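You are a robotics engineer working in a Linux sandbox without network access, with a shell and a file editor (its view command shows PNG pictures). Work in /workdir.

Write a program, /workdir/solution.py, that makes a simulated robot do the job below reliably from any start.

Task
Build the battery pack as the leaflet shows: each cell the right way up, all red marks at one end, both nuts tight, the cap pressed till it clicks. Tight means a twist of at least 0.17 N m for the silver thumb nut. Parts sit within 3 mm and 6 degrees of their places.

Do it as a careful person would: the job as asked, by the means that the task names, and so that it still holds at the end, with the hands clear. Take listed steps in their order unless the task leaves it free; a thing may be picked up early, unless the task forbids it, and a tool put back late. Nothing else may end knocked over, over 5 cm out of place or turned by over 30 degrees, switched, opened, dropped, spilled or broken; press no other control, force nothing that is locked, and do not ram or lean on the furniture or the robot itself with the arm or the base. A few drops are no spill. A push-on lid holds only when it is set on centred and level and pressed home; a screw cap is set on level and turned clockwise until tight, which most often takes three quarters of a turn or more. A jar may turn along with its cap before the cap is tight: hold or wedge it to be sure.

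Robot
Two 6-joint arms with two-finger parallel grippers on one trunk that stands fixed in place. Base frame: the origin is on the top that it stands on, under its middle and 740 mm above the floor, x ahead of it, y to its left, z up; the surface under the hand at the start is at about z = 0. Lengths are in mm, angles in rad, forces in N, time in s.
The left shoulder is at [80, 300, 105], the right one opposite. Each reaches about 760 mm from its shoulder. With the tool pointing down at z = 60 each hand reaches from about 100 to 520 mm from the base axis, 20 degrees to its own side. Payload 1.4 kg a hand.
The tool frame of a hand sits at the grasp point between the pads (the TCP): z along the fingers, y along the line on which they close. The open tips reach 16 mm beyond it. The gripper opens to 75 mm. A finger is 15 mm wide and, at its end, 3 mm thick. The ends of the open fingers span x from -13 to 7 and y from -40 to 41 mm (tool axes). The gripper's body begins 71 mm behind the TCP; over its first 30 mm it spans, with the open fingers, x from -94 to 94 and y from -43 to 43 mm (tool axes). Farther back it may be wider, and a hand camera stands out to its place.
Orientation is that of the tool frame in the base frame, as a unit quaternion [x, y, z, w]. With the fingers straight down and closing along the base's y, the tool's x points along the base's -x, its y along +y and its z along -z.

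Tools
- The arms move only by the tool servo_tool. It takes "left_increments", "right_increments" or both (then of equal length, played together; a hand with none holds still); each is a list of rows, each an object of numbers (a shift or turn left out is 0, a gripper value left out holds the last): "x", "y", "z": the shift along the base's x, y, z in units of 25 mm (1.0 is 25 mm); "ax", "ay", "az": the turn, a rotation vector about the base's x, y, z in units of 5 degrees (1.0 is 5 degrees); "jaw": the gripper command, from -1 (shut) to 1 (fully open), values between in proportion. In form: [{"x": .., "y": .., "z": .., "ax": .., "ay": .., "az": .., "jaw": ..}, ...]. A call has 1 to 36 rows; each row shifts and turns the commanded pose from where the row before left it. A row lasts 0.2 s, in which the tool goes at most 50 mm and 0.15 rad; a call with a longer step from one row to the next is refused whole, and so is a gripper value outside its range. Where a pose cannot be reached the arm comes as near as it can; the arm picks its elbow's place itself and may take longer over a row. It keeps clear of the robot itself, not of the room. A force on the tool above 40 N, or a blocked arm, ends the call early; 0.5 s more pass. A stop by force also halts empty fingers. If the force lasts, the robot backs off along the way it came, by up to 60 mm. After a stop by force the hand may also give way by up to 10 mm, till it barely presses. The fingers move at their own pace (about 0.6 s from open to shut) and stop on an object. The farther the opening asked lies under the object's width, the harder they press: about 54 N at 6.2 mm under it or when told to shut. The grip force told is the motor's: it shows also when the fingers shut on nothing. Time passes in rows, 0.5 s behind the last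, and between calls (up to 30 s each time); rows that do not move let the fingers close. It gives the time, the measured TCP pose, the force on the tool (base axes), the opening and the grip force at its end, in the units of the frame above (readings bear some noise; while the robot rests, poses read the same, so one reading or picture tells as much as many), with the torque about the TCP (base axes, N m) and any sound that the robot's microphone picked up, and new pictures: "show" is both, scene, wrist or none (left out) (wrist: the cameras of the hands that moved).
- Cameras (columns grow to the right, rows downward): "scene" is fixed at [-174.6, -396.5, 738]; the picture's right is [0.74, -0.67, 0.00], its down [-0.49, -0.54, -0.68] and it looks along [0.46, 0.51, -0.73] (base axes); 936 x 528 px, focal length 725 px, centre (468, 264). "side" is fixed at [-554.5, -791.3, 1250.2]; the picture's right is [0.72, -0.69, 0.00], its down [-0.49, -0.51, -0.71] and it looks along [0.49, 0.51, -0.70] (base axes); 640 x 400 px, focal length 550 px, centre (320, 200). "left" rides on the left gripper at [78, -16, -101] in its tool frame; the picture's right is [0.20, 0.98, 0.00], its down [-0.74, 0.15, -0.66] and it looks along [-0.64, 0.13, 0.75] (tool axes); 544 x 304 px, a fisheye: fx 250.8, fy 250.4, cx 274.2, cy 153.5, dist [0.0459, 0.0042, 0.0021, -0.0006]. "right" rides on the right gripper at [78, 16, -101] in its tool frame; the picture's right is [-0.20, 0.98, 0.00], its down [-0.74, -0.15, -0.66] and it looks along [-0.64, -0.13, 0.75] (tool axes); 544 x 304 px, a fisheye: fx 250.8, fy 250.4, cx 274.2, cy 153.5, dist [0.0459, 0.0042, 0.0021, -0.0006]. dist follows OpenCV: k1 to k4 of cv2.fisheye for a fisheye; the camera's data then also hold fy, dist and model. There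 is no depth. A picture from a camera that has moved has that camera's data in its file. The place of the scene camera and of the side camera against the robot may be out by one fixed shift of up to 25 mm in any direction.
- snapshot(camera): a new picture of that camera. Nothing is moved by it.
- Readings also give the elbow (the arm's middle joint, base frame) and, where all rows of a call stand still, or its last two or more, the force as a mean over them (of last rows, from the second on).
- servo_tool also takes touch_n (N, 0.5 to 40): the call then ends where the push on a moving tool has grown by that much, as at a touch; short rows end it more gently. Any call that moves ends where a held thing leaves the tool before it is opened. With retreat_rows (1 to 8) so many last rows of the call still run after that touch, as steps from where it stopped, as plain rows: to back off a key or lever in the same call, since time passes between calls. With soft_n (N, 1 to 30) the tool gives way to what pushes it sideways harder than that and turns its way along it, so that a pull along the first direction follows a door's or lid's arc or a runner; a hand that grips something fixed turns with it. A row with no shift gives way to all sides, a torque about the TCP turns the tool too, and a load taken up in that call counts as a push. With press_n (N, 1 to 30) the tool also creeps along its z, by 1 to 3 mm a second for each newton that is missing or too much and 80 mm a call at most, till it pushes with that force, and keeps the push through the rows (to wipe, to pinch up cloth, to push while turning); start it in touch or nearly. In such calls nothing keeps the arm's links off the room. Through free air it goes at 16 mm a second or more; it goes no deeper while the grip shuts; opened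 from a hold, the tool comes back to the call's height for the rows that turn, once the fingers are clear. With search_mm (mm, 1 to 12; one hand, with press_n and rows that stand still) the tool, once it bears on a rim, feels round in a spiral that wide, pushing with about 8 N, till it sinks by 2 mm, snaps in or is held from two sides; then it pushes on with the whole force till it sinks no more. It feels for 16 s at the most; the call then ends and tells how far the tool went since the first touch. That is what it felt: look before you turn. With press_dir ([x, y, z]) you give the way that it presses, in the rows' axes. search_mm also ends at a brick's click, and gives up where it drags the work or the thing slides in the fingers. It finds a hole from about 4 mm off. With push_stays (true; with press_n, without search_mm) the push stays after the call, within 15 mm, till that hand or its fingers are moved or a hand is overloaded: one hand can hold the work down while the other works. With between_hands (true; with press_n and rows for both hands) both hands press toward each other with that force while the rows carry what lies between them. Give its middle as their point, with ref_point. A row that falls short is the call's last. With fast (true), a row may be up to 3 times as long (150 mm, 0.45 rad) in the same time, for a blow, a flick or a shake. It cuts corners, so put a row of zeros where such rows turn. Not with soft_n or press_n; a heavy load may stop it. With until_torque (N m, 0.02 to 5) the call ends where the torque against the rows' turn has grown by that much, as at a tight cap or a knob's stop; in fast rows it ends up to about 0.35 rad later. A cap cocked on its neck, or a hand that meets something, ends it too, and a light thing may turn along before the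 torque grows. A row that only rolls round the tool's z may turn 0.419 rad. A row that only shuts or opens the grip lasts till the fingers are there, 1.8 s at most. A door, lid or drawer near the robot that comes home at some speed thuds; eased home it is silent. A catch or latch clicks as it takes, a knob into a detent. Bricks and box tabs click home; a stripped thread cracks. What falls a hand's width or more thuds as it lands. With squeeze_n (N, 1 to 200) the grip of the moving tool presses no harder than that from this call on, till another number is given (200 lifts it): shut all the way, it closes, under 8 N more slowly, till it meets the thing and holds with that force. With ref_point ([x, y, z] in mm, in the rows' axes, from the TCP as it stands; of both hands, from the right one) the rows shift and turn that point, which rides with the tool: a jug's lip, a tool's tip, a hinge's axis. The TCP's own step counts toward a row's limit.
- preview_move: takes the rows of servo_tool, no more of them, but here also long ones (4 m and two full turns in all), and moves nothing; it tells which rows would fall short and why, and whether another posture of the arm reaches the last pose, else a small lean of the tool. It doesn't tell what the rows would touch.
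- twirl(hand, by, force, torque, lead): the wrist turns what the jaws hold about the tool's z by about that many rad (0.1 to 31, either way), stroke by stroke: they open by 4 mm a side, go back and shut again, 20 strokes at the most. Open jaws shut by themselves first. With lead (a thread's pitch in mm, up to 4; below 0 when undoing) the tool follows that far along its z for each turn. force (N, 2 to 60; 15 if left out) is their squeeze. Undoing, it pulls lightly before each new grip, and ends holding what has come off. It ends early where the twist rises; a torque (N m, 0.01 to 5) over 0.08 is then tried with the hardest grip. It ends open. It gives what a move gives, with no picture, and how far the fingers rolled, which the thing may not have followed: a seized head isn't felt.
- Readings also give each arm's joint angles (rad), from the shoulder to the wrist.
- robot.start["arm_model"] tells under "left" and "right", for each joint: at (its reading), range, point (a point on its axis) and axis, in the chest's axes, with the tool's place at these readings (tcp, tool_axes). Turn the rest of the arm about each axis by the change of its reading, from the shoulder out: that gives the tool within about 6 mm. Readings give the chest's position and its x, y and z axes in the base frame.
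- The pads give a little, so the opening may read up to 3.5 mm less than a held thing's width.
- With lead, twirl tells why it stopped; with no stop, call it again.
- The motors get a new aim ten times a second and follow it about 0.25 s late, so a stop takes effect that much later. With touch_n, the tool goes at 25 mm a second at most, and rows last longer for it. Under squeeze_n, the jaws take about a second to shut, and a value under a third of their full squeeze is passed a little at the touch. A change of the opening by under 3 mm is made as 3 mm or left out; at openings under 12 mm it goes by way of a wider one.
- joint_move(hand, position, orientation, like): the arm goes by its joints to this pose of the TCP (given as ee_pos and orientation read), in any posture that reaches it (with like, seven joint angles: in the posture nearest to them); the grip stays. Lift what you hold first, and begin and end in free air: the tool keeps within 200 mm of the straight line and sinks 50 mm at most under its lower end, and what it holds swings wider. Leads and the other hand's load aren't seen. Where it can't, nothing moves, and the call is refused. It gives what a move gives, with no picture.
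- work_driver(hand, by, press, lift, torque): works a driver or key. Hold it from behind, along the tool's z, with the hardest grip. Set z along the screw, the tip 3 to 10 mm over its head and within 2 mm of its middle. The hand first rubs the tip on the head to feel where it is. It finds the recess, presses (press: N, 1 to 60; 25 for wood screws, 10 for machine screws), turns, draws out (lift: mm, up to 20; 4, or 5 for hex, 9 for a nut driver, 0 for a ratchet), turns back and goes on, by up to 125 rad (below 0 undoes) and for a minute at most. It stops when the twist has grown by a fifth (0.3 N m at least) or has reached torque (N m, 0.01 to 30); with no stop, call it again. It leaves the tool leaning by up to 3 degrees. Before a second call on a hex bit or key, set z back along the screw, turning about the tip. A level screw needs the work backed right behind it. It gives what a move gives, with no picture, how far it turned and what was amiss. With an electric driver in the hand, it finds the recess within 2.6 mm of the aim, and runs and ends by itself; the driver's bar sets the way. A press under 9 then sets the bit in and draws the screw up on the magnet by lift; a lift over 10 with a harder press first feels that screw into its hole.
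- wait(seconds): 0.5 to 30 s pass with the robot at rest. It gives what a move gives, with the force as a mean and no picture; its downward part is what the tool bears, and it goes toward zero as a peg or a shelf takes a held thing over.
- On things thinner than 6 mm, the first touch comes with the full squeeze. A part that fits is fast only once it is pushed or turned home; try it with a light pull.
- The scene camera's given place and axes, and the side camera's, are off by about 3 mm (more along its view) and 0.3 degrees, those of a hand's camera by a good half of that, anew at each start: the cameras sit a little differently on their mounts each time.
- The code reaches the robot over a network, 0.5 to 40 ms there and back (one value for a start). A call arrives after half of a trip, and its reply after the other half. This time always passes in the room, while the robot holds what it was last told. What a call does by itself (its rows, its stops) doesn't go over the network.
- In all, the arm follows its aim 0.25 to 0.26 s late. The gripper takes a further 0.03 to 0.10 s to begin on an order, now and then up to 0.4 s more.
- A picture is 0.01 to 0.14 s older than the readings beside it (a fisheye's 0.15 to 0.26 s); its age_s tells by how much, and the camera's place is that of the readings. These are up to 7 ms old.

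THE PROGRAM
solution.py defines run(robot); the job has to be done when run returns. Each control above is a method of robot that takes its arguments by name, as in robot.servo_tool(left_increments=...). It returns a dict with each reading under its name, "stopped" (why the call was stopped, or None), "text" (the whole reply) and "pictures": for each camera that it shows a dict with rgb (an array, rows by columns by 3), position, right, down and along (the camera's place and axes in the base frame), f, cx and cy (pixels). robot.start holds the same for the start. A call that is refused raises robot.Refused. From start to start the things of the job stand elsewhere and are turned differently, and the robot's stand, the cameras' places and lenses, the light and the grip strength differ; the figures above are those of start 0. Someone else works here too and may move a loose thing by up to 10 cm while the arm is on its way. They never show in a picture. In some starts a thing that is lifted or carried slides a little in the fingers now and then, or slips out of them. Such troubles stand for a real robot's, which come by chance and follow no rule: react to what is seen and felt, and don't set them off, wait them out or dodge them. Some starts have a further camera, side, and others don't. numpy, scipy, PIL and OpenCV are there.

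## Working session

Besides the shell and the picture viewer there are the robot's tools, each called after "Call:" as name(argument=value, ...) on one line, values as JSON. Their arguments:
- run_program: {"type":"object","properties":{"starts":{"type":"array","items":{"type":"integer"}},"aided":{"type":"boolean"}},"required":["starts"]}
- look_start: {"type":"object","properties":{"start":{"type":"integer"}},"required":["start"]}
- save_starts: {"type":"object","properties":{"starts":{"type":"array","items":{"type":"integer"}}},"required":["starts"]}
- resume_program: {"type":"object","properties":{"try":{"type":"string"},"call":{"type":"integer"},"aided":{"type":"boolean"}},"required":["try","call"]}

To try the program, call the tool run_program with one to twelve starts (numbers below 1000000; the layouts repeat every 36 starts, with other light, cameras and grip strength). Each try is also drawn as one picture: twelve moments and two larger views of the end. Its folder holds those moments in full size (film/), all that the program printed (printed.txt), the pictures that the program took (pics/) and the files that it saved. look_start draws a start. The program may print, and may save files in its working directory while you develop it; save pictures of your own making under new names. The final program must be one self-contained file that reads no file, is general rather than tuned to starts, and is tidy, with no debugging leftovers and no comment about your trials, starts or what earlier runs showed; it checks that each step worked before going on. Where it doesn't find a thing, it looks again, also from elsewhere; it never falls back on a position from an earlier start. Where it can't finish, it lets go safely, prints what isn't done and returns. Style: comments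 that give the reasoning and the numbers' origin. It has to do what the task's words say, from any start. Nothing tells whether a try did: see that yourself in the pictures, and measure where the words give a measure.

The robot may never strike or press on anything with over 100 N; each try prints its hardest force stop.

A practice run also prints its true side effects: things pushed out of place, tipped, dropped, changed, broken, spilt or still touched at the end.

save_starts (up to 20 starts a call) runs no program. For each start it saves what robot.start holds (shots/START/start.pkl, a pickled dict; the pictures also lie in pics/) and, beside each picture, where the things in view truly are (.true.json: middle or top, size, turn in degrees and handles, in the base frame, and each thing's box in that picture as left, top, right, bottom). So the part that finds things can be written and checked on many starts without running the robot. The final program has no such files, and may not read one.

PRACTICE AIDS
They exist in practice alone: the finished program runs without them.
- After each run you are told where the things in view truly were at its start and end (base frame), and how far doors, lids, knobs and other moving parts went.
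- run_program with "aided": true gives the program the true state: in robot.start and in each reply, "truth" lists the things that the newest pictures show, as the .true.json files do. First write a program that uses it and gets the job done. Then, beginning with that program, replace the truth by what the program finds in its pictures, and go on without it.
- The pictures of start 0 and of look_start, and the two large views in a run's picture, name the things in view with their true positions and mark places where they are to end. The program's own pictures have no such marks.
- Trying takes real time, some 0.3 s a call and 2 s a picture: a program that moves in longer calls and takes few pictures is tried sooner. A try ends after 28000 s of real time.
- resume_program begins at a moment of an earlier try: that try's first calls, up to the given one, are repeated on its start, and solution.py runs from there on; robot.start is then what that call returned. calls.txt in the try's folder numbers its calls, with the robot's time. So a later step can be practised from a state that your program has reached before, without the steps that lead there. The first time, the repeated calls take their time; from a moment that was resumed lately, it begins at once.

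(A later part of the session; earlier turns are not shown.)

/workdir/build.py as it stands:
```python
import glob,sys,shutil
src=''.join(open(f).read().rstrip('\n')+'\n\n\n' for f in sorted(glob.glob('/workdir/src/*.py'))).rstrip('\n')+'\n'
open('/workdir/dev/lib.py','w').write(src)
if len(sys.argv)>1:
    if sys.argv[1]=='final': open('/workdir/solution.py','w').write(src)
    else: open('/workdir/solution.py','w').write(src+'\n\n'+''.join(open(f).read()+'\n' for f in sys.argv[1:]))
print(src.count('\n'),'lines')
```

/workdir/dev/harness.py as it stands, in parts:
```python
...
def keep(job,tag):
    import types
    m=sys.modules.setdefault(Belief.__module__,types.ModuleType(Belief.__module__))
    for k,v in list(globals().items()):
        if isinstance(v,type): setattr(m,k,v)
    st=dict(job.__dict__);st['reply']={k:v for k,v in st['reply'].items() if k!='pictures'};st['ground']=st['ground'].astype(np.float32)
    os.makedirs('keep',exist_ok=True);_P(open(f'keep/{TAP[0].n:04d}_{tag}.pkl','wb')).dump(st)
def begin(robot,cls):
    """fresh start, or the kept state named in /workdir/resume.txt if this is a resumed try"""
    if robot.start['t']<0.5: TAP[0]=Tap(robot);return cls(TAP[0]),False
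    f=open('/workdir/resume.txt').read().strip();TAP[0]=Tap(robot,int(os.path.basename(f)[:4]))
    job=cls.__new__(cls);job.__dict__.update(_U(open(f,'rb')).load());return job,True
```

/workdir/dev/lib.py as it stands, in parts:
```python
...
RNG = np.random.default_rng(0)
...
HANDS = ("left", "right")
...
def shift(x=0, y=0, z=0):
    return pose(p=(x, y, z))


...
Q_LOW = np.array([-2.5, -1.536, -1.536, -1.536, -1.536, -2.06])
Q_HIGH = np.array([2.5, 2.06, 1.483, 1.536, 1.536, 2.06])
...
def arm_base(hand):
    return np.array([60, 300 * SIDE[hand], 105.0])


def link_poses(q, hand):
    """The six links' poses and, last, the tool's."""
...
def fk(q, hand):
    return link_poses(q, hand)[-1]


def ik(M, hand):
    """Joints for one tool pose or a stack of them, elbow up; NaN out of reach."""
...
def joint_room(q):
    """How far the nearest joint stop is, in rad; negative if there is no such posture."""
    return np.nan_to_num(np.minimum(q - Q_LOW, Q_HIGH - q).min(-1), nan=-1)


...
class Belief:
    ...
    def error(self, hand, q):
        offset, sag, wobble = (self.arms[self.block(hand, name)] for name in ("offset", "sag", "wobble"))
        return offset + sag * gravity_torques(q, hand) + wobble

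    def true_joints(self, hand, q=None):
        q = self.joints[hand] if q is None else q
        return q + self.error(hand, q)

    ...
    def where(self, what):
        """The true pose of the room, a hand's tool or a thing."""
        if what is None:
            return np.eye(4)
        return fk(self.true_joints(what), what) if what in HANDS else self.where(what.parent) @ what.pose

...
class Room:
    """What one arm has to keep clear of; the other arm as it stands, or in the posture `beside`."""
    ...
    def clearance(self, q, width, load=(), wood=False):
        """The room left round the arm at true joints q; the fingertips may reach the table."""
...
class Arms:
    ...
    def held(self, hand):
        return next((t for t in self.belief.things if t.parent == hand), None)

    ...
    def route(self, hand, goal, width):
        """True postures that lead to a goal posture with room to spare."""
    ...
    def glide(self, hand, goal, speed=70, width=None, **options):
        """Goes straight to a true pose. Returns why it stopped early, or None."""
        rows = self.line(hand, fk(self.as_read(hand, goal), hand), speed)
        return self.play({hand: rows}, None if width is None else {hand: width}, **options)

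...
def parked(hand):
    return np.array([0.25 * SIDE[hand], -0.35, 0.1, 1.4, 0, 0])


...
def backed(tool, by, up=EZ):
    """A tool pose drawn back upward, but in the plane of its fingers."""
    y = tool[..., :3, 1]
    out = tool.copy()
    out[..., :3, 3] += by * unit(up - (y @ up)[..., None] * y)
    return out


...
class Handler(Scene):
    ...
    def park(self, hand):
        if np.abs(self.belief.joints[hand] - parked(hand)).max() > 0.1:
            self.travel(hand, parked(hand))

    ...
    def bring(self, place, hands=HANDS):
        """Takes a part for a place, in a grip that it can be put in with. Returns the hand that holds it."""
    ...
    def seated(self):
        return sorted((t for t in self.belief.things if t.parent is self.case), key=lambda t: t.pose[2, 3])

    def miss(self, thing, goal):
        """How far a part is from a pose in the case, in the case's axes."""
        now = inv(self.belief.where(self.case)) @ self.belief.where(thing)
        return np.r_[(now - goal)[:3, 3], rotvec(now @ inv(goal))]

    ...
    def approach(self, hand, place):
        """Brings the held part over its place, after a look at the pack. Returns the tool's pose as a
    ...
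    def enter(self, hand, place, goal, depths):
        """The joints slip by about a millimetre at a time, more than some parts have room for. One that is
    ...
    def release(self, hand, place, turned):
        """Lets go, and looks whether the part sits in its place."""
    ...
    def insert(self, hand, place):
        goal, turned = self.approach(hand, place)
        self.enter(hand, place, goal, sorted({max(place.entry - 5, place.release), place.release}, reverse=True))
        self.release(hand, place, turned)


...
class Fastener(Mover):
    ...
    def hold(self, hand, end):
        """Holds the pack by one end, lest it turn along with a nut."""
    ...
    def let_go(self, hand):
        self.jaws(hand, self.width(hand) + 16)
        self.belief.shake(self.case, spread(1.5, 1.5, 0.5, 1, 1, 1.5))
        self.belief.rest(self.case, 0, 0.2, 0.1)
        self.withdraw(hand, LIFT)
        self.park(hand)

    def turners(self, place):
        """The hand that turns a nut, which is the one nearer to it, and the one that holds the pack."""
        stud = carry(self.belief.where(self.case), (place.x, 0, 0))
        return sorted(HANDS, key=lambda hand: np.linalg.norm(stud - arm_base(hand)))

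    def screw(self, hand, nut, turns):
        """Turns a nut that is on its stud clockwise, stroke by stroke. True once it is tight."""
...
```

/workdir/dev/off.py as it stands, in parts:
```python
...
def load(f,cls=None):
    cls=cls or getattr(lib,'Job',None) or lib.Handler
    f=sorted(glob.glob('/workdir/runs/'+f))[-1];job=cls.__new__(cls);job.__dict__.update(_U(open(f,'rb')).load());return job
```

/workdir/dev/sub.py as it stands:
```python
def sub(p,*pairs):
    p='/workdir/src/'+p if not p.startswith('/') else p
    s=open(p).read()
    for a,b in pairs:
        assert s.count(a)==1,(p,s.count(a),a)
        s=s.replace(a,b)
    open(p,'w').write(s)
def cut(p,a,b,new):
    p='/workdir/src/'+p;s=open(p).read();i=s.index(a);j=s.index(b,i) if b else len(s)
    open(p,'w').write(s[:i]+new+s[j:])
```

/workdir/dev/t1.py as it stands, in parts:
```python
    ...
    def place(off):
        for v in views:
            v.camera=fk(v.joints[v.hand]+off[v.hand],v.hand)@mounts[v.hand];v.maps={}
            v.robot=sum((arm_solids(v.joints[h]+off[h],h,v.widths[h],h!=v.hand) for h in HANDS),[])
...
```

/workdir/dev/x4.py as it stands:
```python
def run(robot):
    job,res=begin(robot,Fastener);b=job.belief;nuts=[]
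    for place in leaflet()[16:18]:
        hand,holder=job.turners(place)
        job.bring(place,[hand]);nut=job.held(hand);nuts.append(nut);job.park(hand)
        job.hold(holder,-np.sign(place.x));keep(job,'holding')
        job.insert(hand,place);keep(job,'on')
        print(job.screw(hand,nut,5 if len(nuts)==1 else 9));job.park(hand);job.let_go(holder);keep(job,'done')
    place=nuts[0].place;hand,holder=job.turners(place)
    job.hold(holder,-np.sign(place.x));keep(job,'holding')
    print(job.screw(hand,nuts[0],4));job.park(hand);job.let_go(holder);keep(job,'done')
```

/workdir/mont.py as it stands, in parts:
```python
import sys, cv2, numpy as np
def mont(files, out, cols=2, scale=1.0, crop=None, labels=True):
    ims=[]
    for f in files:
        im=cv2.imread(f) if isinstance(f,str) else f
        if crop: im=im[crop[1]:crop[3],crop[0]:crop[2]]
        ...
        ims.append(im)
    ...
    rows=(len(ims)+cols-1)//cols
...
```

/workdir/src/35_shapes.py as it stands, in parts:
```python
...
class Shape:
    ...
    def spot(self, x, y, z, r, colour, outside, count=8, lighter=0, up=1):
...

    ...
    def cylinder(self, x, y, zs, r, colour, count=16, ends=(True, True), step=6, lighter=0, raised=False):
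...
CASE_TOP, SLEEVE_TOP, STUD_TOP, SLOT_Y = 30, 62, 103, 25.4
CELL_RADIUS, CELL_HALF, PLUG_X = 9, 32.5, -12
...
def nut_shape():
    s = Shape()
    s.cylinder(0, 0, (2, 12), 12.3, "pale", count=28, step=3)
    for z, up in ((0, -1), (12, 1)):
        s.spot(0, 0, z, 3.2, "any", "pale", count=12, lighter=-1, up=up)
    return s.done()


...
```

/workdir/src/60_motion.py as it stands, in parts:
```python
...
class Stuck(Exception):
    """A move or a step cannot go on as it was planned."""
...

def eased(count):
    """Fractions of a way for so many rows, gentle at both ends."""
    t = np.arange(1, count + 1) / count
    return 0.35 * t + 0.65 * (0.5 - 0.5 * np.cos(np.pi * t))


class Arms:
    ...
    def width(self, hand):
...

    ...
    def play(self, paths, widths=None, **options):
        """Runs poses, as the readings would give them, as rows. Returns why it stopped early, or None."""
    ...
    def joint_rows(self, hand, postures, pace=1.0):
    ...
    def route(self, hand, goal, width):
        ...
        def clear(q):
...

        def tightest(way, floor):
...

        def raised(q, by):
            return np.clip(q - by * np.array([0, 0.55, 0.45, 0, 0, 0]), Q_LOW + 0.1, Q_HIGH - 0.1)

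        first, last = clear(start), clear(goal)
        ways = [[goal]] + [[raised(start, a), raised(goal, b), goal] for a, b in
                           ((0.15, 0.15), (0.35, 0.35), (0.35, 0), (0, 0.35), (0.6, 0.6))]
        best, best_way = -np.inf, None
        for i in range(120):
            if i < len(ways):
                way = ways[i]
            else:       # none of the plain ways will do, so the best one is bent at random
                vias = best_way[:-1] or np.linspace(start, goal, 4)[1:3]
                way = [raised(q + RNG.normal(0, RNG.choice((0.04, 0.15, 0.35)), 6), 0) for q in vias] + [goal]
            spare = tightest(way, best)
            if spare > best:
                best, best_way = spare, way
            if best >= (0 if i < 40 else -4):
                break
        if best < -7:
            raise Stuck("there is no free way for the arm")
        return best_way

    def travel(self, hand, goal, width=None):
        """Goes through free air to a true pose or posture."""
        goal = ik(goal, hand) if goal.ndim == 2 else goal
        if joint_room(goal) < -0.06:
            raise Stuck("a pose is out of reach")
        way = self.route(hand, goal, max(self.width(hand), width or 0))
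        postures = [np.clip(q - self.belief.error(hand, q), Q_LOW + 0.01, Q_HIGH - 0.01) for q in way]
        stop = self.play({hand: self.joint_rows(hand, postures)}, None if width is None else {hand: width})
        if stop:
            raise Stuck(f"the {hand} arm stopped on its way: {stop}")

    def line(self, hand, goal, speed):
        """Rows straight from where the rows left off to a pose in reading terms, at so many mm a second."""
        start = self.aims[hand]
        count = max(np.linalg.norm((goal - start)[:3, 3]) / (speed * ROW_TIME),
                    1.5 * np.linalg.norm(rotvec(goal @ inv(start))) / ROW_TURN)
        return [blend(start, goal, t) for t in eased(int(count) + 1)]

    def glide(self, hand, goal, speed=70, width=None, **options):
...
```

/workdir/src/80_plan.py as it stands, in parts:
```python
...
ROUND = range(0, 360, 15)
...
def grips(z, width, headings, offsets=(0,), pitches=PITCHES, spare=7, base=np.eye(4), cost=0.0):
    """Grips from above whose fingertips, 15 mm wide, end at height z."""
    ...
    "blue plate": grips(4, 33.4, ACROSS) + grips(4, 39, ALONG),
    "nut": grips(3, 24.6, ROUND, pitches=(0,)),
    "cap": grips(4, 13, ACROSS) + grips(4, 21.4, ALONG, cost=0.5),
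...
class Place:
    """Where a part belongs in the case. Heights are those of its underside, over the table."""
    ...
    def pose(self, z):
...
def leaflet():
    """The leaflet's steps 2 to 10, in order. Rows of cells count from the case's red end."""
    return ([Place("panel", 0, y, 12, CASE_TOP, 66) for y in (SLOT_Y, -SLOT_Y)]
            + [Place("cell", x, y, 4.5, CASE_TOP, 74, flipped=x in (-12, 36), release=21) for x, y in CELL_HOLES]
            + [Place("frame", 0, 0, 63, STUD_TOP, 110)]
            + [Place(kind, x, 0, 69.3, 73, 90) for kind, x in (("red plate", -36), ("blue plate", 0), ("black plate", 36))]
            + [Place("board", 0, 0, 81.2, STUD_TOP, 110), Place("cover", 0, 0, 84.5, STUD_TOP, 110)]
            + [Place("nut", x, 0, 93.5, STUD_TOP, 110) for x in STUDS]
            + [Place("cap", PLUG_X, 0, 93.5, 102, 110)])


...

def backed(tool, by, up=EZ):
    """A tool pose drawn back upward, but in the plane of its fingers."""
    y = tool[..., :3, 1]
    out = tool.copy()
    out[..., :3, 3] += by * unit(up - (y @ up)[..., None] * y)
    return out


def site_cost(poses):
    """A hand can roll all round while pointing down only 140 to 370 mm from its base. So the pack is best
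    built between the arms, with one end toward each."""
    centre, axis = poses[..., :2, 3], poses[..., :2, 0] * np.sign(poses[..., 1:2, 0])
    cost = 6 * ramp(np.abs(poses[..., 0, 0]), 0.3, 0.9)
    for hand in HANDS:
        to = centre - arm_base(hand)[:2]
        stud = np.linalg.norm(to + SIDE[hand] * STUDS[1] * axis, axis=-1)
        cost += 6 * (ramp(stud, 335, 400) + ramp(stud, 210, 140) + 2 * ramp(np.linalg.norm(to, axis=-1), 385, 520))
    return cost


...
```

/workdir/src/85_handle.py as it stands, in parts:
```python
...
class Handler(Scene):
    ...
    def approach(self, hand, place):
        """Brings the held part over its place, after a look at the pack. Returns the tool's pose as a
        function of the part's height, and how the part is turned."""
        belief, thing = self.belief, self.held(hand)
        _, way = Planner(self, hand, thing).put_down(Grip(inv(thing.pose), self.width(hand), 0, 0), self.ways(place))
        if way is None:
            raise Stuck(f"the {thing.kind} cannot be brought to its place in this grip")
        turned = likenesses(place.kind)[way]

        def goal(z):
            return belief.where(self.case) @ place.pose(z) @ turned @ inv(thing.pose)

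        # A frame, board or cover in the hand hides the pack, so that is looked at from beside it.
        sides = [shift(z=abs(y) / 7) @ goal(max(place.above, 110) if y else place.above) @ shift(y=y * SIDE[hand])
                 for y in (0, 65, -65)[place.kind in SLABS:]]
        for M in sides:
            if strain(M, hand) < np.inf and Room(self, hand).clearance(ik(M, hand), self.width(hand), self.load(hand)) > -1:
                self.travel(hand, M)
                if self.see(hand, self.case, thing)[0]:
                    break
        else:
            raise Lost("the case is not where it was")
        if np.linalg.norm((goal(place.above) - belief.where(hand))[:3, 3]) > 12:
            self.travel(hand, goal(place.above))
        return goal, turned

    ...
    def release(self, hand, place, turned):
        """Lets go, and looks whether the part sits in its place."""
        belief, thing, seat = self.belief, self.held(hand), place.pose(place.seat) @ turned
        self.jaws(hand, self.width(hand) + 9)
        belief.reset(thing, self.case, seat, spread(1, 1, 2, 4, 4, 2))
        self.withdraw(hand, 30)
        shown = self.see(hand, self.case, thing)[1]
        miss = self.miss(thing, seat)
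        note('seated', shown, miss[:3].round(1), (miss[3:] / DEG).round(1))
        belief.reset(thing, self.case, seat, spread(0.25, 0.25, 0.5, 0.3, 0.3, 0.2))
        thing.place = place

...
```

Call:
resume_program(try="026_start1", call=573)

```text
start 1: the program crashed; ended at 1076 s after 134 calls; force stops 0; side effects: bp case is still touched; bp nut1 is still touched; picture: runs/031_start1/film.png
truly, at the start (base frame, mm): cell case middle [349.0, 21.0, 51.0], turned -170.0 degrees; teal cell middle [226.0, 343.0, 33.0], turned -61.0 degrees; teal cell middle [335.0, 249.0, 39.0], turned -79.0 degrees; teal cell middle [244.0, 260.0, 15.0], turned -97.0 degrees; teal cell middle [239.0, 216.0, 15.0], turned -97.0 degrees; teal cell middle [344.0, 205.0, 39.0], turned -79.0 degrees; teal cell middle [353.0, 161.0, 39.0], turned -79.0 degrees; teal cell middle [232.0, 169.0, 15.0], turned -97.0 degrees; teal cell middle [227.0, 126.0, 15.0], turned -97.0 degrees; yellow side panel middle [434.0, 235.0, 31.0], turned -102.0 degrees; yellow side panel middle [473.0, 227.0, 31.0], turned -102.0 degrees; white cell frame middle [221.0, -210.0, 16.0], turned -47.0 degrees; red contact plate middle [346.0, -87.0, 6.0], turned 131.0 degrees; blue bridge plate middle [124.0, 6.0, 6.0], turned -178.0 degrees; black contact plate middle [480.0, -4.0, 6.0], turned 71.0 degrees; green balance board middle [350.0, -221.0, 18.0], turned -77.0 degrees
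truly, at the end (base frame, mm): cell case middle [255.0, 10.0, 51.0], turned 75.0 degrees; teal cell middle [252.0, 47.0, 37.0], turned -70.0 degrees; teal cell middle [276.0, 41.0, 37.0], turned -19.0 degrees; yellow side panel middle [230.0, 17.0, 37.0], turned 75.0 degrees; yellow side panel middle [279.0, 3.0, 37.0], turned 75.0 degrees; white cell frame middle [255.0, 9.0, 68.0], turned -105.0 degrees; black contact plate middle [264.0, 43.0, 75.0], turned -105.0 degrees; green balance board middle [255.0, 9.0, 84.0], turned 75.0 degrees; grey pack cover middle [255.0, 9.0, 93.0], turned 75.0 degrees; silver thumb nut middle [206.0, 22.0, 6.0], turned -121.0 degrees; silver thumb nut middle [243.0, -48.0, 108.0], turned 143.0 degrees; orange socket cap middle [146.0, -51.0, 7.0], turned -97.0 degrees; cell rest middle [235.0, 193.0, 6.0], turned -97.0 degrees; cell stand middle [339.0, 227.0, 9.0], turned -79.0 degrees; lid rest middle [350.0, -221.0, 8.0], turned -77.0 degrees; panel stand middle [452.0, 231.0, 9.0], turned -102.0 degrees
Traceback (most recent call last):
  File "solution.py", line 2048, in run
    job.insert(hand,place);keep(job,'on')
    ~~~~~~~~~~^^^^^^^^^^^^
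  File "solution.py", line 1842, in insert
    self.enter(hand, place, goal, sorted({max(place.entry - 5, place.release), place.release}, reverse=True))
    ~~~~~~~~~~^^^^^^^^^^^^^^^^^^^^^^^^^^^^^^^^^^^^^^^^^^^^^^^^^^^^^^^^^^^^^^^^^^^^^^^^^^^^^^^^^^^^^^^^^^^^^^^
  File "solution.py", line 1826, in enter
    raise Stuck(f"the {thing.kind} does not go in")
<run_path>.Stuck: the nut does not go in
```

```bash
cd /workdir && ./py - <<'E'
from sub import *
sub('80_plan.py',('"nut": grips(3, 24.6, ROUND, pitches=(0,)),','"nut": grips(3, 23.5, ROUND, pitches=(0,), spare=6),'),
 ('Place("nut", x, 0, 93.5, STUD_TOP, 110)','Place("nut", x, 0, 93, STUD_TOP, 110, release=99)'),('Place("cap", PLUG_X, 0, 93.5, 102, 110)','Place("cap", PLUG_X, 0, 93, 102, 110)'))
sub('35_shapes.py',('''    s.cylinder(0, 0, (2, 12), 12.3, "pale", count=28, step=3)''','''    s.cylinder(0, 0, (2, 12), 12.3, "any", count=28, step=3)      # it mirrors, so it may look dark too'''),
 ('s.spot(0, 0, z, 3.2, "any", "pale", count=12, lighter=-1, up=up)','s.spot(0, 0, z, 3.2, "any", "any", count=12, lighter=-1, up=up)'))
sub('85_handle.py',('belief, thing, seat = self.belief, self.held(hand), place.pose(place.seat) @ turned','''belief, thing = self.belief, self.held(hand)
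        seat = place.pose(place.release if place.kind == "nut" else place.seat) @ turned'''))
E
python3 build.py dev/harness.py dev/x4.py; cat dev/tr.sh; dev/tr.sh 031_start1 | head -60 | cut -c1-200
```

```text
1991 lines
#!/bin/bash
# tr.sh RUN [from [to]] : comments and unusual calls of a trace
awk -v a=${2:-0} -v b=${3:-99999} '/^[0-9]/{n=$1} n>=a&&n<=b' /workdir/runs/$1/trace.txt | awk '/^[0-9]/{n=$1; if($0~/w[0-9.]+ +[a-zA-Z|]/ && $0!~/w[0-9.]+ r\[[^a-z]*F[^a-z]*w[0-9.]+ *$/)print; next}{sub(/^ +# /,"");print n" "$0}' | sed 's/, /,/g' | cut -c1-${W:-170}
 plan nut right 2.15 0 pitch 0 [-1.  1. 19.]
576 fit0 r nut q0.72 n52 ok d[-0.9,-1.9,1.2] [-0.7,-0.5,0.0] sd[3.3,3.3,4.6]
578 fit1 r nut q0.64 n58 ok d[-0.2,-0.6,-0.2] [-0.0,0.0,-0.0] sd[0.8,0.9,0.8]
581 grip miss [-0.2  0.2 -0.4]
582 width 22.5 of 24.6
584 fit2 r nut q0.62 n37 ok d[0.3,-0.6,0.5] [0.3,0.1,-0.0] sd[0.5,0.7,0.9]
588 fit3 l cover q0.59 n36 ok d[0.1,0.1,-0.4] [0.2,0.1,0.0] sd[1.0,1.2,1.2]
588 fit4 l case q0.60 n71 ok d[0.3,1.0,-0.4] [0.2,-0.1,0.2] sd[1.0,0.7,0.6]
590 fit5 l cover q0.40 n28 BAD d[0.0,0.0,-0.0] [0.1,-0.0,-0.0] sd[0.6,0.8,0.8]
590 fit6 l case q0.62 n70 ok d[0.1,0.5,-0.0] [0.1,-0.0,0.0] sd[0.6,0.9,0.8]
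592 grip miss [-0.1  0.5 -0.7]
593 hold 57.4
595 fit7 r cover q0.86 n123 ok d[0.9,0.3,0.1] [-0.6,0.2,-0.1] sd[2.4,2.4,1.3]
595 fit8 r case q0.69 n59 ok d[0.6,2.3,-0.4] [1.1,-0.2,-0.3] sd[0.8,1.0,0.6]
595 fit9 r nut q0.16 n36 BAD d[0.1,-0.2,-0.1] [-0.2,-0.1,-0.0] sd[0.4,0.6,0.8]
597 fit10 r cover q0.72 n119 ok d[-0.0,-0.5,-0.3] [-0.1,0.0,-0.0] sd[0.4,0.4,0.6]
597 fit11 r case q0.73 n59 ok d[0.2,0.1,-0.1] [0.0,-0.0,-0.1] sd[0.5,0.4,0.5]
597 fit12 r nut q0.31 n36 BAD d[0.6,-1.2,-0.3] [-0.8,-0.4,-0.0] sd[0.4,0.6,0.8]
597 hover [-0.1 -0.1  0.8]
598 lower 98 [ 0.2 -0.2  0.8]
599 lower 93.5 [-0.1 -0.6  4.9]
602 fit13 r cover q0.68 n123 ok d[-0.4,-0.8,-0.1] [-0.1,0.0,-0.1] sd[0.9,0.6,0.9]
602 fit14 r case q0.74 n59 ok d[-0.0,0.1,-0.1] [0.0,0.1,-0.1] sd[0.5,0.4,0.5]
602 fit15 r nut q0.27 n37 BAD d[0.8,-1.4,-0.1] [-3.1,-1.8,-0.0] sd[0.4,0.6,0.8]
605 hover [ 1.4 -1.1  0.7]
606 lower 98 [ 0.2 -0.4  0.8]
607 lower 93.5 [ 0.3 -0.4  4.8]
612 hover [0.5 0.5 0.3]
613 lower 98 [0.2 0.4 1. ]
614 lower 93.5 [0.5 0.2 5. ]
616 hover [-0.2  1.3  1.2]
617 lower 98 [0.3 0.9 1. ]
618 lower 93.5 [0.1 0.4 4.9]
620 hover [-1.2 -0.5 -0.9]
621 lower 98 [-0.   0.4  0.6]
622 lower 93.5 [-0.2  0.1  4.9]
624 hover [ 0.2 -1.1  1. ]
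625 lower 98 [ 0.  -1.3  4.2]
627 fit16 r cover q0.70 n116 ok d[-0.3,1.5,0.1] [-0.0,0.1,0.1] sd[1.1,1.0,1.1]
627 fit17 r case q0.72 n66 ok d[0.2,0.0,-0.0] [-0.0,-0.0,-0.1] sd[0.4,0.5,0.5]
627 fit18 r nut q0.28 n36 BAD d[0.7,-1.3,-0.0] [-2.6,-1.5,-0.0] sd[0.4,0.6,0.8]
632 hover [-0.1 -0.4  0.6]
633 lower 98 [0.2 0.3 0.8]
634 lower 93.5 [0.3 0.  4.9]
639 fit19 r cover q0.64 n122 ok d[-0.5,-1.2,-0.3] [-0.1,0.1,-0.2] sd[0.9,0.7,0.9]
639 fit20 r case q0.75 n60 ok d[0.1,-0.1,0.1] [-0.0,-0.0,-0.1] sd[0.4,0.4,0.5]
639 fit21 r nut q0.28 n36 BAD d[0.5,-0.9,-0.3] [0.6,0.3,-0.0] sd[0.4,0.6,0.8]
639 hover [ 1.6 -1.7  1.1]
640 lower 98 [ 1.7 -1.3  4.3]
641 hover [ 2.4 -1.   0.2]
642 lower 98 [ 3.5 -1.6  4.5]
643 hover [2.2 0.4 0.4]
644 lower 98 [3.  0.2 4.3]
645 hover [ 1.   2.1 -1. ]
646 lower 98 [1.9 1.6 4.4]
647 hover [-0.1  2.1 -0.7]
648 lower 98 [0.4 1.2 0.7]
649 lower 93.5 [-0.1  0.4  5.1]
652 hover [-2.4  1.4  0.8]
653 lower 98 [-1.9  1.1  4.1]
```

Call:
resume_program(try="026_start1", call=573)

```text
start 1: the program crashed; ended at 941 s after 12 calls; force stops 0; side effects: bp nut1 is still touched; picture: runs/032_start1/film.png
truly, at the start (base frame, mm): cell case middle [349.0, 21.0, 51.0], turned -170.0 degrees; teal cell middle [226.0, 343.0, 33.0], turned -61.0 degrees; teal cell middle [335.0, 249.0, 39.0], turned -79.0 degrees; teal cell middle [244.0, 260.0, 15.0], turned -97.0 degrees; teal cell middle [239.0, 216.0, 15.0], turned -97.0 degrees; teal cell middle [344.0, 205.0, 39.0], turned -79.0 degrees; teal cell middle [353.0, 161.0, 39.0], turned -79.0 degrees; teal cell middle [232.0, 169.0, 15.0], turned -97.0 degrees; teal cell middle [227.0, 126.0, 15.0], turned -97.0 degrees; yellow side panel middle [434.0, 235.0, 31.0], turned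 -102.0 degrees; yellow side panel middle [473.0, 227.0, 31.0], turned -102.0 degrees; white cell frame middle [221.0, -210.0, 16.0], turned -47.0 degrees; red contact plate middle [346.0, -87.0, 6.0], turned 131.0 degrees; blue bridge plate middle [124.0, 6.0, 6.0], turned -178.0 degrees; black contact plate middle [480.0, -4.0, 6.0], turned 71.0 degrees; green balance board middle [350.0, -221.0, 18.0], turned -77.0 degrees
truly, at the end (base frame, mm): cell case middle [256.0, 10.0, 51.0], turned 75.0 degrees; yellow side panel middle [231.0, 18.0, 37.0], turned 75.0 degrees; white cell frame middle [256.0, 10.0, 68.0], turned -105.0 degrees; green balance board middle [256.0, 10.0, 84.0], turned 75.0 degrees; grey pack cover middle [256.0, 10.0, 93.0], turned 75.0 degrees; silver thumb nut middle [206.0, 22.0, 6.0], turned -121.0 degrees; silver thumb nut middle [276.0, -354.0, 222.0], turned -37.0 degrees; orange socket cap middle [146.0, -51.0, 7.0], turned -97.0 degrees; purple standoff middle [270.0, -368.0, 21.0], turned -90.0 degrees; purple standoff middle [230.0, -368.0, 21.0], turned -90.0 degrees; purple standoff middle [310.0, -368.0, 21.0], turned -90.0 degrees; purple standoff middle [350.0, -368.0, 21.0], turned -90.0 degrees; peg board middle [290.0, -368.0, 8.0], turned -90.0 degrees; grey deck plate middle [255.0, -482.0, 26.0], turned -90.0 degrees; top plate middle [350.0, -482.0, 21.0], turned -90.0 degrees; gold thumb nut middle [408.0, -368.0, 6.0], turned -90.0 degrees
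Traceback (most recent call last):
  File "solution.py", line 2048, in run
    job.hold(holder,-np.sign(place.x));keep(job,'holding')
    ~~~~~~~~^^^^^^^^^^^^^^^^^^^^^^^^^^
  File "solution.py", line 1921, in hold
    self.close_in(hand, self.case, grip)
    ~~~~~~~~~~~~~^^^^^^^^^^^^^^^^^^^^^^^
  File "solution.py", line 1671, in close_in
    self.travel(hand, goal(LIFT), grip.open)
    ~~~~~~~~~~~^^^^^^^^^^^^^^^^^^^^^^^^^^^^^
  File "solution.py", line 1352, in travel
    raise Stuck(f"the {hand} arm stopped on its way: {stop}")
<run_path>.Stuck: the left arm stopped on its way: out of reach
```

```bash
cd /workdir && tail -4 runs/032_start1/trace.txt | cut -c1-900; tail -3 runs/032_start1/calls.txt | cut -c1-600
```

```text
583 t914.6 bring>take>see>look n1 {'show': 'wrist'} r[198.9, -83.9, 66.0] F[-1, 0, -1] w22.3  
   # fit2 r nut q0.69 n37 ok d[-0.1, 0.1, -0.2] [0.1, 0.2, -0.0] sd[0.5, 0.7, 0.9]
584 t917.9 park>travel n12  r[272.0, -352.6, 238.3] F[2, -2, 2] w22.3  
585 t940.8 hold>close_in>travel n36  l[134.1, 187.2, 299.1] F[-1, 0, 1] w75.0  left hand out of reach, approached as far as the arm can: row 21 (row 21: joint 4 at its end (1 is at the shoulder); short by 17.0 mm and 0.105 rad)
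583 914.6 s servo_tool
584 917.9 s servo_tool
585 940.8 s servo_tool
```

```bash
cd /workdir && cat dev/off.py && ./py - <<'E'
from off import *
import pickle
s=pickle.load(open('shots/1/start.pkl','rb'))
for j in s['arm_model']['left']['joints'] if 'joints' in s['arm_model']['left'] else s['arm_model']['left']: print(j)
job=load('031_start1/keep/0593*')
b=job.belief
print(b.joints)
q=b.joints['left'];M=fk(q,'left');print(M.round(2))
E
```

```text
import sys;sys.path[:0]=['/workdir/dev','/workdir']
from draw import *;from mont import mont
import lib
lib.note=lambda *a:None;lib.keep=lambda *a:None
class _U(pickle.Unpickler):
    def persistent_load(s,i): return None
    def find_class(s,m,n): return getattr(lib,n) if hasattr(lib,n) and not m.startswith(('numpy','builtins','cv2')) else super().find_class(m,n)
def load(f,cls=None):
    cls=cls or getattr(lib,'Job',None) or lib.Handler
    f=sorted(glob.glob('/workdir/runs/'+f))[-1];job=cls.__new__(cls);job.__dict__.update(_U(open(f,'rb')).load());return job
at
range
point
axis
slides
tcp
tool_axes
{'left': array([-0.56,  0.01,  0.72,  0.52, -0.71,  1.1 ]), 'right': array([-0.26, -0.35,  0.09,  1.37,  0.05, -0.09])}
[[  0.15   0.98  -0.14 269.99]
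 [  0.7   -0.21  -0.68  74.94]
 [ -0.69  -0.    -0.72  31.09]
 [  0.     0.     0.     1.  ]]
```

```bash
cd /workdir && ./py - <<'E'
from off import *
import pickle,time
s=pickle.load(open('shots/1/start.pkl','rb'))
print(s['arm_model']['left']['range'],s['arm_model']['left']['at'])
job=load('031_start1/keep/0593*')
b=job.belief
goalq=b.true_joints('left');G=backed(b.where('left'),42)
b.joints['left']=parked('left')
for i in range(4):
    t=time.time();way=job.route('left',ik(G,'left'),75);print(np.array(way).round(2),round(time.time()-t,1))
room=Room(job,'left');print(room.clearance(ik(G,'left'),75),room.clearance(parked('left'),75))
print([ (round(room.clearance(q,75)),) for q in np.linspace(parked('left'),ik(G,'left'),12)])
E
```

```text
[[-2.58309, 3.01942], [-1.53589, 2.05949], [0.0, 0.0], [0.03491, 3.05433], [-1.53589, 1.53589], [0.03491, 3.10669], [-2.05949, 2.05949]] [0.00628, 0.44925, 0.0, 1.32087, 1.38928, 1.56713, 0.00646]
[[ 0.56 -0.24  0.87  0.23  0.07 -0.08]
 [ 0.03 -0.49  0.76  1.02 -1.05  1.68]
 [-0.56 -0.06  0.6   0.75 -0.7   1.15]] 5.3
[[-0.18 -0.96 -0.22  0.26 -0.09  0.38]
 [-0.3  -0.44  0.33  1.44 -0.27  0.59]
 [-0.56 -0.06  0.6   0.75 -0.7   1.15]] 8.0
[[-0.16 -0.63  0.48  1.15  0.01  0.44]
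 [-0.09 -0.1   0.4   1.44 -0.45  0.54]
 [-0.56 -0.06  0.6   0.75 -0.7   1.15]] 15.5
[[-0.51 -0.48  0.31  0.98 -0.34  0.66]
 [-0.31 -0.62  0.63  0.84 -0.72  0.25]
 [-0.56 -0.06  0.6   0.75 -0.7   1.15]] 13.7
6.389686766428481 18.0
[(18,), (18,), (18,), (18,), (18,), (18,), (18,), (18,), (18,), (18,), (5,), (6,)]
```

```bash
cd /workdir && ./py - <<'E'
from sub import *
cut('60_motion.py','        def raised(q, by):','    def line(self, hand, goal, speed):','''        def raised(q, by):
            return np.clip(q - by * np.array([0, 0.55, 0.45, 0, 0, 0]), Q_LOW + 0.15, Q_HIGH - 0.25)

        def drawn(q):
            back = ik(backed(fk(q, hand), 45), hand)
            return back if joint_room(back) > 0.05 else raised(q, 0.15)

        first, last = clear(start), clear(goal)
        ways = [[goal], [drawn(start), drawn(goal), goal]] + [
            [raised(start, a), raised(goal, b), goal] for a, b in ((0.15, 0.15), (0.35, 0.35), (0.35, 0), (0, 0.35), (0.6, 0.6))]
        ways.append([drawn(start), raised(drawn(start), 0.25), raised(drawn(goal), 0.25), drawn(goal), goal])
        best, best_way = -np.inf, None
        for i in range(100):
            if i < len(ways):
                way = ways[i]
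            else:       # none of the plain ways will do, so the best one is bent at random
                vias = best_way[:-1] or np.linspace(start, goal, 4)[1:3]
                way = [raised(q + RNG.normal(0, RNG.choice((0.04, 0.1, 0.25)), 6), 0) for q in vias] + [goal]
            # With the wrist over the base, the robot would swing the arm round the other way.
            if min(np.linalg.norm((link_poses(q, hand)[4][:3, 3] - arm_base(hand))[:2]) for q in way) > 60:
                best, best_way = max((best, best_way), (tightest(way, best), way), key=lambda b: b[0])
            if best >= (-1 if i < len(ways) - 1 else -4):
                break
        if best < -7:
            raise Stuck("there is no free way for the arm")
        return best_way

    def travel(self, hand, goal, width=None):
        """Goes through free air to a true pose or posture."""
        goal = ik(goal, hand) if goal.ndim == 2 else goal
        if joint_room(goal) < -0.06:
            raise Stuck("a pose is out of reach")
        for _ in range(3):
            way = self.route(hand, goal, max(self.width(hand), width or 0))
            postures = [np.clip(q - self.belief.error(hand, q), Q_LOW + 0.01, Q_HIGH - 0.01) for q in way]
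            stop = self.play({hand: self.joint_rows(hand, postures)}, None if width is None else {hand: width})
            if stop != "out of reach":
                break
        if stop:
            raise Stuck(f"the {hand} arm stopped on its way: {stop}")

''')
s=open('src/80_plan.py').read();a=s.index('def backed(');b=s.index('def site_cost(');fn=s[a:b];open('src/80_plan.py','w').write(s[:a]+s[b:])
sub('60_motion.py',('def eased(count):',fn+'def eased(count):'))
E
python3 build.py dev/harness.py dev/x4.py; ./py - <<'E'
from off import *
import pickle,time
job=load('031_start1/keep/0593*')
b=job.belief
goalq=b.true_joints('left');G=backed(b.where('left'),42)
b.joints['left']=parked('left')
for i in range(2):
    t=time.time();way=job.route('left',ik(G,'left'),75);print(np.array(way).round(2),round(time.time()-t,1))
E
```

```text
1999 lines
[[ 0.25 -0.43  0.04  1.29  0.01  0.06]
 [ 0.25 -0.57 -0.08  1.29  0.01  0.06]
 [-0.56 -0.23  0.34  0.94 -0.7   1.15]
 [-0.56 -0.09  0.46  0.94 -0.7   1.15]
 [-0.56 -0.06  0.6   0.75 -0.7   1.15]] 2.1
[[ 0.25 -0.43  0.04  1.29  0.01  0.06]
 [ 0.25 -0.57 -0.08  1.29  0.01  0.06]
 [-0.56 -0.23  0.34  0.94 -0.7   1.15]
 [-0.56 -0.09  0.46  0.94 -0.7   1.15]
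 [-0.56 -0.06  0.6   0.75 -0.7   1.15]] 2.1
```

```bash
cd /workdir && ./py - <<'E'
from sub import *
sub('60_motion.py',('if min(np.linalg.norm((link_poses(q, hand)[4][:3, 3] - arm_base(hand))[:2]) for q in way) > 60:','if all(np.linalg.norm((link_poses(q, hand)[4][:3, 3] - arm_base(hand))[:2]) > 60 for q in way[:-1]):'))
E
python3 build.py dev/harness.py dev/x4.py
```

```text
1999 lines
```

Call:
resume_program(try="026_start1", call=573)

```text
start 1: the program crashed; ended at 1098 s after 74 calls; force stops 0; side effects: none; picture: runs/033_start1/film.png
truly, at the start (base frame, mm): cell case middle [349.0, 21.0, 51.0], turned -170.0 degrees; teal cell middle [226.0, 343.0, 33.0], turned -61.0 degrees; teal cell middle [335.0, 249.0, 39.0], turned -79.0 degrees; teal cell middle [244.0, 260.0, 15.0], turned -97.0 degrees; teal cell middle [239.0, 216.0, 15.0], turned -97.0 degrees; teal cell middle [344.0, 205.0, 39.0], turned -79.0 degrees; teal cell middle [353.0, 161.0, 39.0], turned -79.0 degrees; teal cell middle [232.0, 169.0, 15.0], turned -97.0 degrees; teal cell middle [227.0, 126.0, 15.0], turned -97.0 degrees; yellow side panel middle [434.0, 235.0, 31.0], turned -102.0 degrees; yellow side panel middle [473.0, 227.0, 31.0], turned -102.0 degrees; white cell frame middle [221.0, -210.0, 16.0], turned -47.0 degrees; red contact plate middle [346.0, -87.0, 6.0], turned 131.0 degrees; blue bridge plate middle [124.0, 6.0, 6.0], turned -178.0 degrees; black contact plate middle [480.0, -4.0, 6.0], turned 71.0 degrees; green balance board middle [350.0, -221.0, 18.0], turned -77.0 degrees
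truly, at the end (base frame, mm): cell case middle [256.0, 10.0, 51.0], turned 75.0 degrees; teal cell middle [253.0, 48.0, 37.0], turned -70.0 degrees; teal cell middle [277.0, 41.0, 37.0], turned -19.0 degrees; yellow side panel middle [231.0, 17.0, 37.0], turned 75.0 degrees; yellow side panel middle [280.0, 4.0, 37.0], turned 75.0 degrees; white cell frame middle [256.0, 9.0, 68.0], turned -105.0 degrees; black contact plate middle [265.0, 43.0, 75.0], turned -105.0 degrees; green balance board middle [256.0, 9.0, 84.0], turned 75.0 degrees; grey pack cover middle [256.0, 9.0, 93.0], turned 75.0 degrees; silver thumb nut middle [206.0, 22.0, 6.0], turned -121.0 degrees; silver thumb nut middle [240.0, -48.0, 100.0], turned -165.0 degrees; orange socket cap middle [146.0, -51.0, 7.0], turned -97.0 degrees; purple standoff middle [270.0, -368.0, 21.0], turned -90.0 degrees; purple standoff middle [230.0, -368.0, 21.0], turned -90.0 degrees; purple standoff middle [310.0, -368.0, 21.0], turned -90.0 degrees; purple standoff middle [350.0, -368.0, 21.0], turned -90.0 degrees
False
Traceback (most recent call last):
  File "solution.py", line 2055, in run
    job.bring(place,[hand]);nut=job.held(hand);nuts.append(nut);job.park(hand)
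    ~~~~~~~~~^^^^^^^^^^^^^^
  File "solution.py", line 1751, in bring
    raise Stuck("no plan")
<run_path>.Stuck: no plan
```

```bash
cd /workdir && dev/tr.sh 033_start1 | cut -c1-200 | sed -n '8,70p'
```

```text
585 fit4 l case q0.65 n67 ok d[0.4,1.0,-0.4] [0.2,-0.1,0.2] sd[1.0,0.8,0.6]
587 fit5 l cover q0.40 n28 BAD d[0.0,0.1,-0.1] [0.1,0.0,-0.0] sd[0.6,0.8,0.8]
587 fit6 l case q0.60 n69 ok d[0.0,0.7,-0.1] [0.1,-0.0,-0.0] sd[0.6,0.9,0.8]
589 grip miss [ 0.2 -0.2 -0.6]
590 hold 57.4
592 fit7 r cover q0.83 n123 ok d[1.0,0.0,0.0] [-0.6,0.5,-0.1] sd[2.4,2.4,1.3]
592 fit8 r case q0.68 n65 ok d[0.5,2.0,-0.4] [0.8,-0.2,-0.2] sd[0.9,1.0,0.6]
592 fit9 r nut q0.89 n36 ok d[0.1,-0.2,-0.1] [-0.1,-0.1,-0.0] sd[0.4,0.6,0.7]
594 fit10 r cover q0.78 n115 ok d[-0.3,-0.1,-0.2] [-0.2,-0.0,-0.0] sd[0.3,0.3,0.6]
594 fit11 r case q0.72 n63 ok d[0.3,0.3,-0.1] [0.1,-0.1,-0.1] sd[0.5,0.4,0.5]
594 fit12 r nut q0.91 n36 ok d[0.1,-0.2,-0.1] [-0.2,-0.1,-0.0] sd[0.3,0.5,0.7]
597 hover [-0.2  0.1  0.4]
598 lower 99 [ 0.2  0.9 -0.8]
601 fit13 r cover q0.72 n124 ok d[-0.0,-0.2,-0.2] [-0.1,0.0,-0.0] sd[1.1,0.7,0.9]
601 fit14 r case q0.70 n59 ok d[0.1,0.1,-0.1] [0.0,-0.0,-0.0] sd[0.5,0.4,0.5]
601 fit15 r nut q0.93 n58 ok d[0.0,-0.9,-1.0] [-0.2,0.5,-0.0] sd[1.0,1.1,2.1]
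601 seated True [ 0.4  0.7 -0.9] [-0.  -0.6  0. ]
601 span 300 532
603 fit16 r cover q0.72 n121 ok d[0.2,-0.2,0.2] [-0.1,-0.0,-0.0] sd[0.8,0.6,0.8]
603 fit17 r case q0.68 n58 ok d[0.1,0.1,-0.1] [0.0,-0.0,-0.0] sd[0.4,0.4,0.5]
603 fit18 r nut q0.92 n58 ok d[0.0,-0.2,-0.1] [0.0,0.0,-0.0] sd[0.4,0.4,0.7]
607 stroke 232 None [-0.17,0.02,0.05] 99.0
612 stroke 231 None [-0.09,-0.02,0.05] 98.3
616 stroke 231 None [-0.03,-0.06,0.05] 97.7
621 stroke 231 None [-0.03,-0.09,0.06] 97.1
625 stroke 232 None [-0.06,-0.05,0.08] 96.4
629 stroke 231 None [0.0,0.01,0.05] 95.8
633 stroke 231 None [0.04,-0.19,0.03] 95.1
640 stroke 180 None [0.06,0.04,0.05] 94.5
643 fit19 r cover q0.78 n132 ok d[-0.7,0.9,0.3] [0.1,0.1,0.1] sd[1.2,1.3,1.1]
643 fit20 r case q0.57 n58 ok d[0.0,-0.3,-0.2] [-0.1,-0.0,-0.0] sd[0.4,0.5,0.5]
643 fit21 r nut q0.86 n52 ok d[-0.1,0.2,0.3] [-0.1,-0.1,0.0] sd[0.3,0.3,0.6]
643 nut [-60.   -0.   94.2] False
```

```bash
cd /workdir && ./py - <<'E'
from sub import *
sub('80_plan.py',('"nut": grips(3, 23.5, ROUND, pitches=(0,), spare=6),','"nut": grips(3, 23.5, ROUND, spare=6),'))
E
cat > dev/x4.py <<'E'
def extra(job): return [l for l in job.reply['text'].split('\n') if not l.startswith(('left','right','chest','t:')) and 'picture' not in l]
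def run(robot):
    job,res=begin(robot,Fastener);b=job.belief;nuts=[t for t in job.seated() if t.kind=='nut']
    for place in leaflet()[17:18]:
        hand,holder=job.turners(place)
        job.bring(place,[hand]);nut=job.held(hand);nuts.append(nut);job.park(hand)
        job.hold(holder,-np.sign(place.x));keep(job,'holding')
        job.insert(hand,place);keep(job,'on')
        print(job.screw(hand,nut,5 if len(nuts)==1 else 9));job.park(hand);job.let_go(holder);keep(job,'done')
    place=nuts[0].place;hand,holder=job.turners(place)
    job.hold(holder,-np.sign(place.x));keep(job,'holding')
    print(job.screw(hand,nuts[0],4));job.park(hand);job.let_go(holder);keep(job,'done')
    place=leaflet()[18];hand=job.bring(place);cap=job.held(hand)
    goal,turned=job.approach(hand,place);job.enter(hand,place,goal,[100]);keep(job,'cap')
    for k in range(16):
        job.play({hand:job.line(hand,shift(z=-2.5)@job.aims[hand],10)})
        print(job.miss(cap,place.pose(93)).round(2),job.reply[hand+'_contact_force'],extra(job),[k for k in job.reply if not k.startswith(HANDS)])
        if 'click' in job.reply['text']: break
    job.glide(hand,b.where(hand),20)
    job.release(hand,place,turned)
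E
python3 build.py dev/harness.py dev/x4.py; ls runs/033_start1/keep | tail -1; echo /workdir/runs/033_start1/keep/$(ls runs/033_start1/keep | tail -1) > resume.txt
```

```text
1999 lines
0647_done.pkl
```

Call:
resume_program(try="033_start1", call=647)

```text
start 1: the program crashed; ended at 1112 s after 3 calls; force stops 0; side effects: none; picture: runs/034_start1/film.png
truly, at the start (base frame, mm): cell case middle [349.0, 21.0, 51.0], turned -170.0 degrees; teal cell middle [226.0, 343.0, 33.0], turned -61.0 degrees; teal cell middle [335.0, 249.0, 39.0], turned -79.0 degrees; teal cell middle [244.0, 260.0, 15.0], turned -97.0 degrees; teal cell middle [239.0, 216.0, 15.0], turned -97.0 degrees; teal cell middle [344.0, 205.0, 39.0], turned -79.0 degrees; teal cell middle [353.0, 161.0, 39.0], turned -79.0 degrees; teal cell middle [232.0, 169.0, 15.0], turned -97.0 degrees; teal cell middle [227.0, 126.0, 15.0], turned -97.0 degrees; yellow side panel middle [434.0, 235.0, 31.0], turned -102.0 degrees; yellow side panel middle [473.0, 227.0, 31.0], turned -102.0 degrees; white cell frame middle [221.0, -210.0, 16.0], turned -47.0 degrees; red contact plate middle [346.0, -87.0, 6.0], turned 131.0 degrees; blue bridge plate middle [124.0, 6.0, 6.0], turned -178.0 degrees; black contact plate middle [480.0, -4.0, 6.0], turned 71.0 degrees; green balance board middle [350.0, -221.0, 18.0], turned -77.0 degrees
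truly, at the end (base frame, mm): cell case middle [256.0, 10.0, 51.0], turned 75.0 degrees; yellow side panel middle [231.0, 17.0, 37.0], turned 75.0 degrees; white cell frame middle [256.0, 9.0, 68.0], turned -105.0 degrees; green balance board middle [256.0, 9.0, 84.0], turned 75.0 degrees; grey pack cover middle [256.0, 9.0, 93.0], turned 75.0 degrees; silver thumb nut middle [206.0, 22.0, 6.0], turned -121.0 degrees; silver thumb nut middle [240.0, -48.0, 100.0], turned -165.0 degrees; orange socket cap middle [146.0, -51.0, 7.0], turned -97.0 degrees; cell rest middle [235.0, 193.0, 6.0], turned -97.0 degrees; purple standoff middle [270.0, -368.0, 21.0], turned -90.0 degrees; purple standoff middle [230.0, -368.0, 21.0], turned -90.0 degrees; purple standoff middle [310.0, -368.0, 21.0], turned -90.0 degrees; purple standoff middle [350.0, -368.0, 21.0], turned -90.0 degrees; peg board middle [290.0, -368.0, 8.0], turned -90.0 degrees; cell stand middle [339.0, 227.0, 9.0], turned -79.0 degrees; grey deck plate middle [255.0, -482.0, 26.0], turned -90.0 degrees
Traceback (most recent call last):
  File "solution.py", line 2056, in run
    job.bring(place,[hand]);nut=job.held(hand);nuts.append(nut);job.park(hand)
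    ~~~~~~~~~^^^^^^^^^^^^^^
  File "solution.py", line 1755, in bring
    self.take(hand, thing, grip)
    ~~~~~~~~~^^^^^^^^^^^^^^^^^^^
  File "solution.py", line 1693, in take
    self.close_in(hand, thing, grip, up)
    ~~~~~~~~~~~~~^^^^^^^^^^^^^^^^^^^^^^^
  File "solution.py", line 1681, in close_in
    raise Lost(f"the {thing.kind} is not where it was")
<run_path>.Lost: the nut is not where it was
```

```bash
cd /workdir && dev/tr.sh 034_start1 | cut -c1-200; ./py dev/sf.py 034_start1 k=2 w=270 h=150 c=1 0; ls runs/034_start1/pics; cp runs/034_start1/pics/*_left.png v/b.png;  ./py mont.py v/c.png 2 1 v/a.png v/b.png
```

```text
 plan nut left 0.16 0 pitch 12 [-2.  0. 20.]
650 fit0 l nut q0.00 n0 BAD d[0.0,0.0,0.0] [0.0,0.0,0.0] sd[3.3,3.4,4.6]
0 no traces
723_left.json
723_left.pngTraceback (most recent call last):
  File "/workdir/dev/sf.py", line 22, in <module>
    mont(ims[:int(o['n'])],'/workdir/v/a.png',int(o['c']),1)
    ~~~~^^^^^^^^^^^^^^^^^^^^^^^^^^^^^^^^^^^^^^^^^^^^^^^^^^^^
  File "/workdir/mont.py", line 10, in mont
    h=max(i.shape[0] for i in ims); w=max(i.shape[1] for i in ims)
ValueError: max() iterable argument is empty
```

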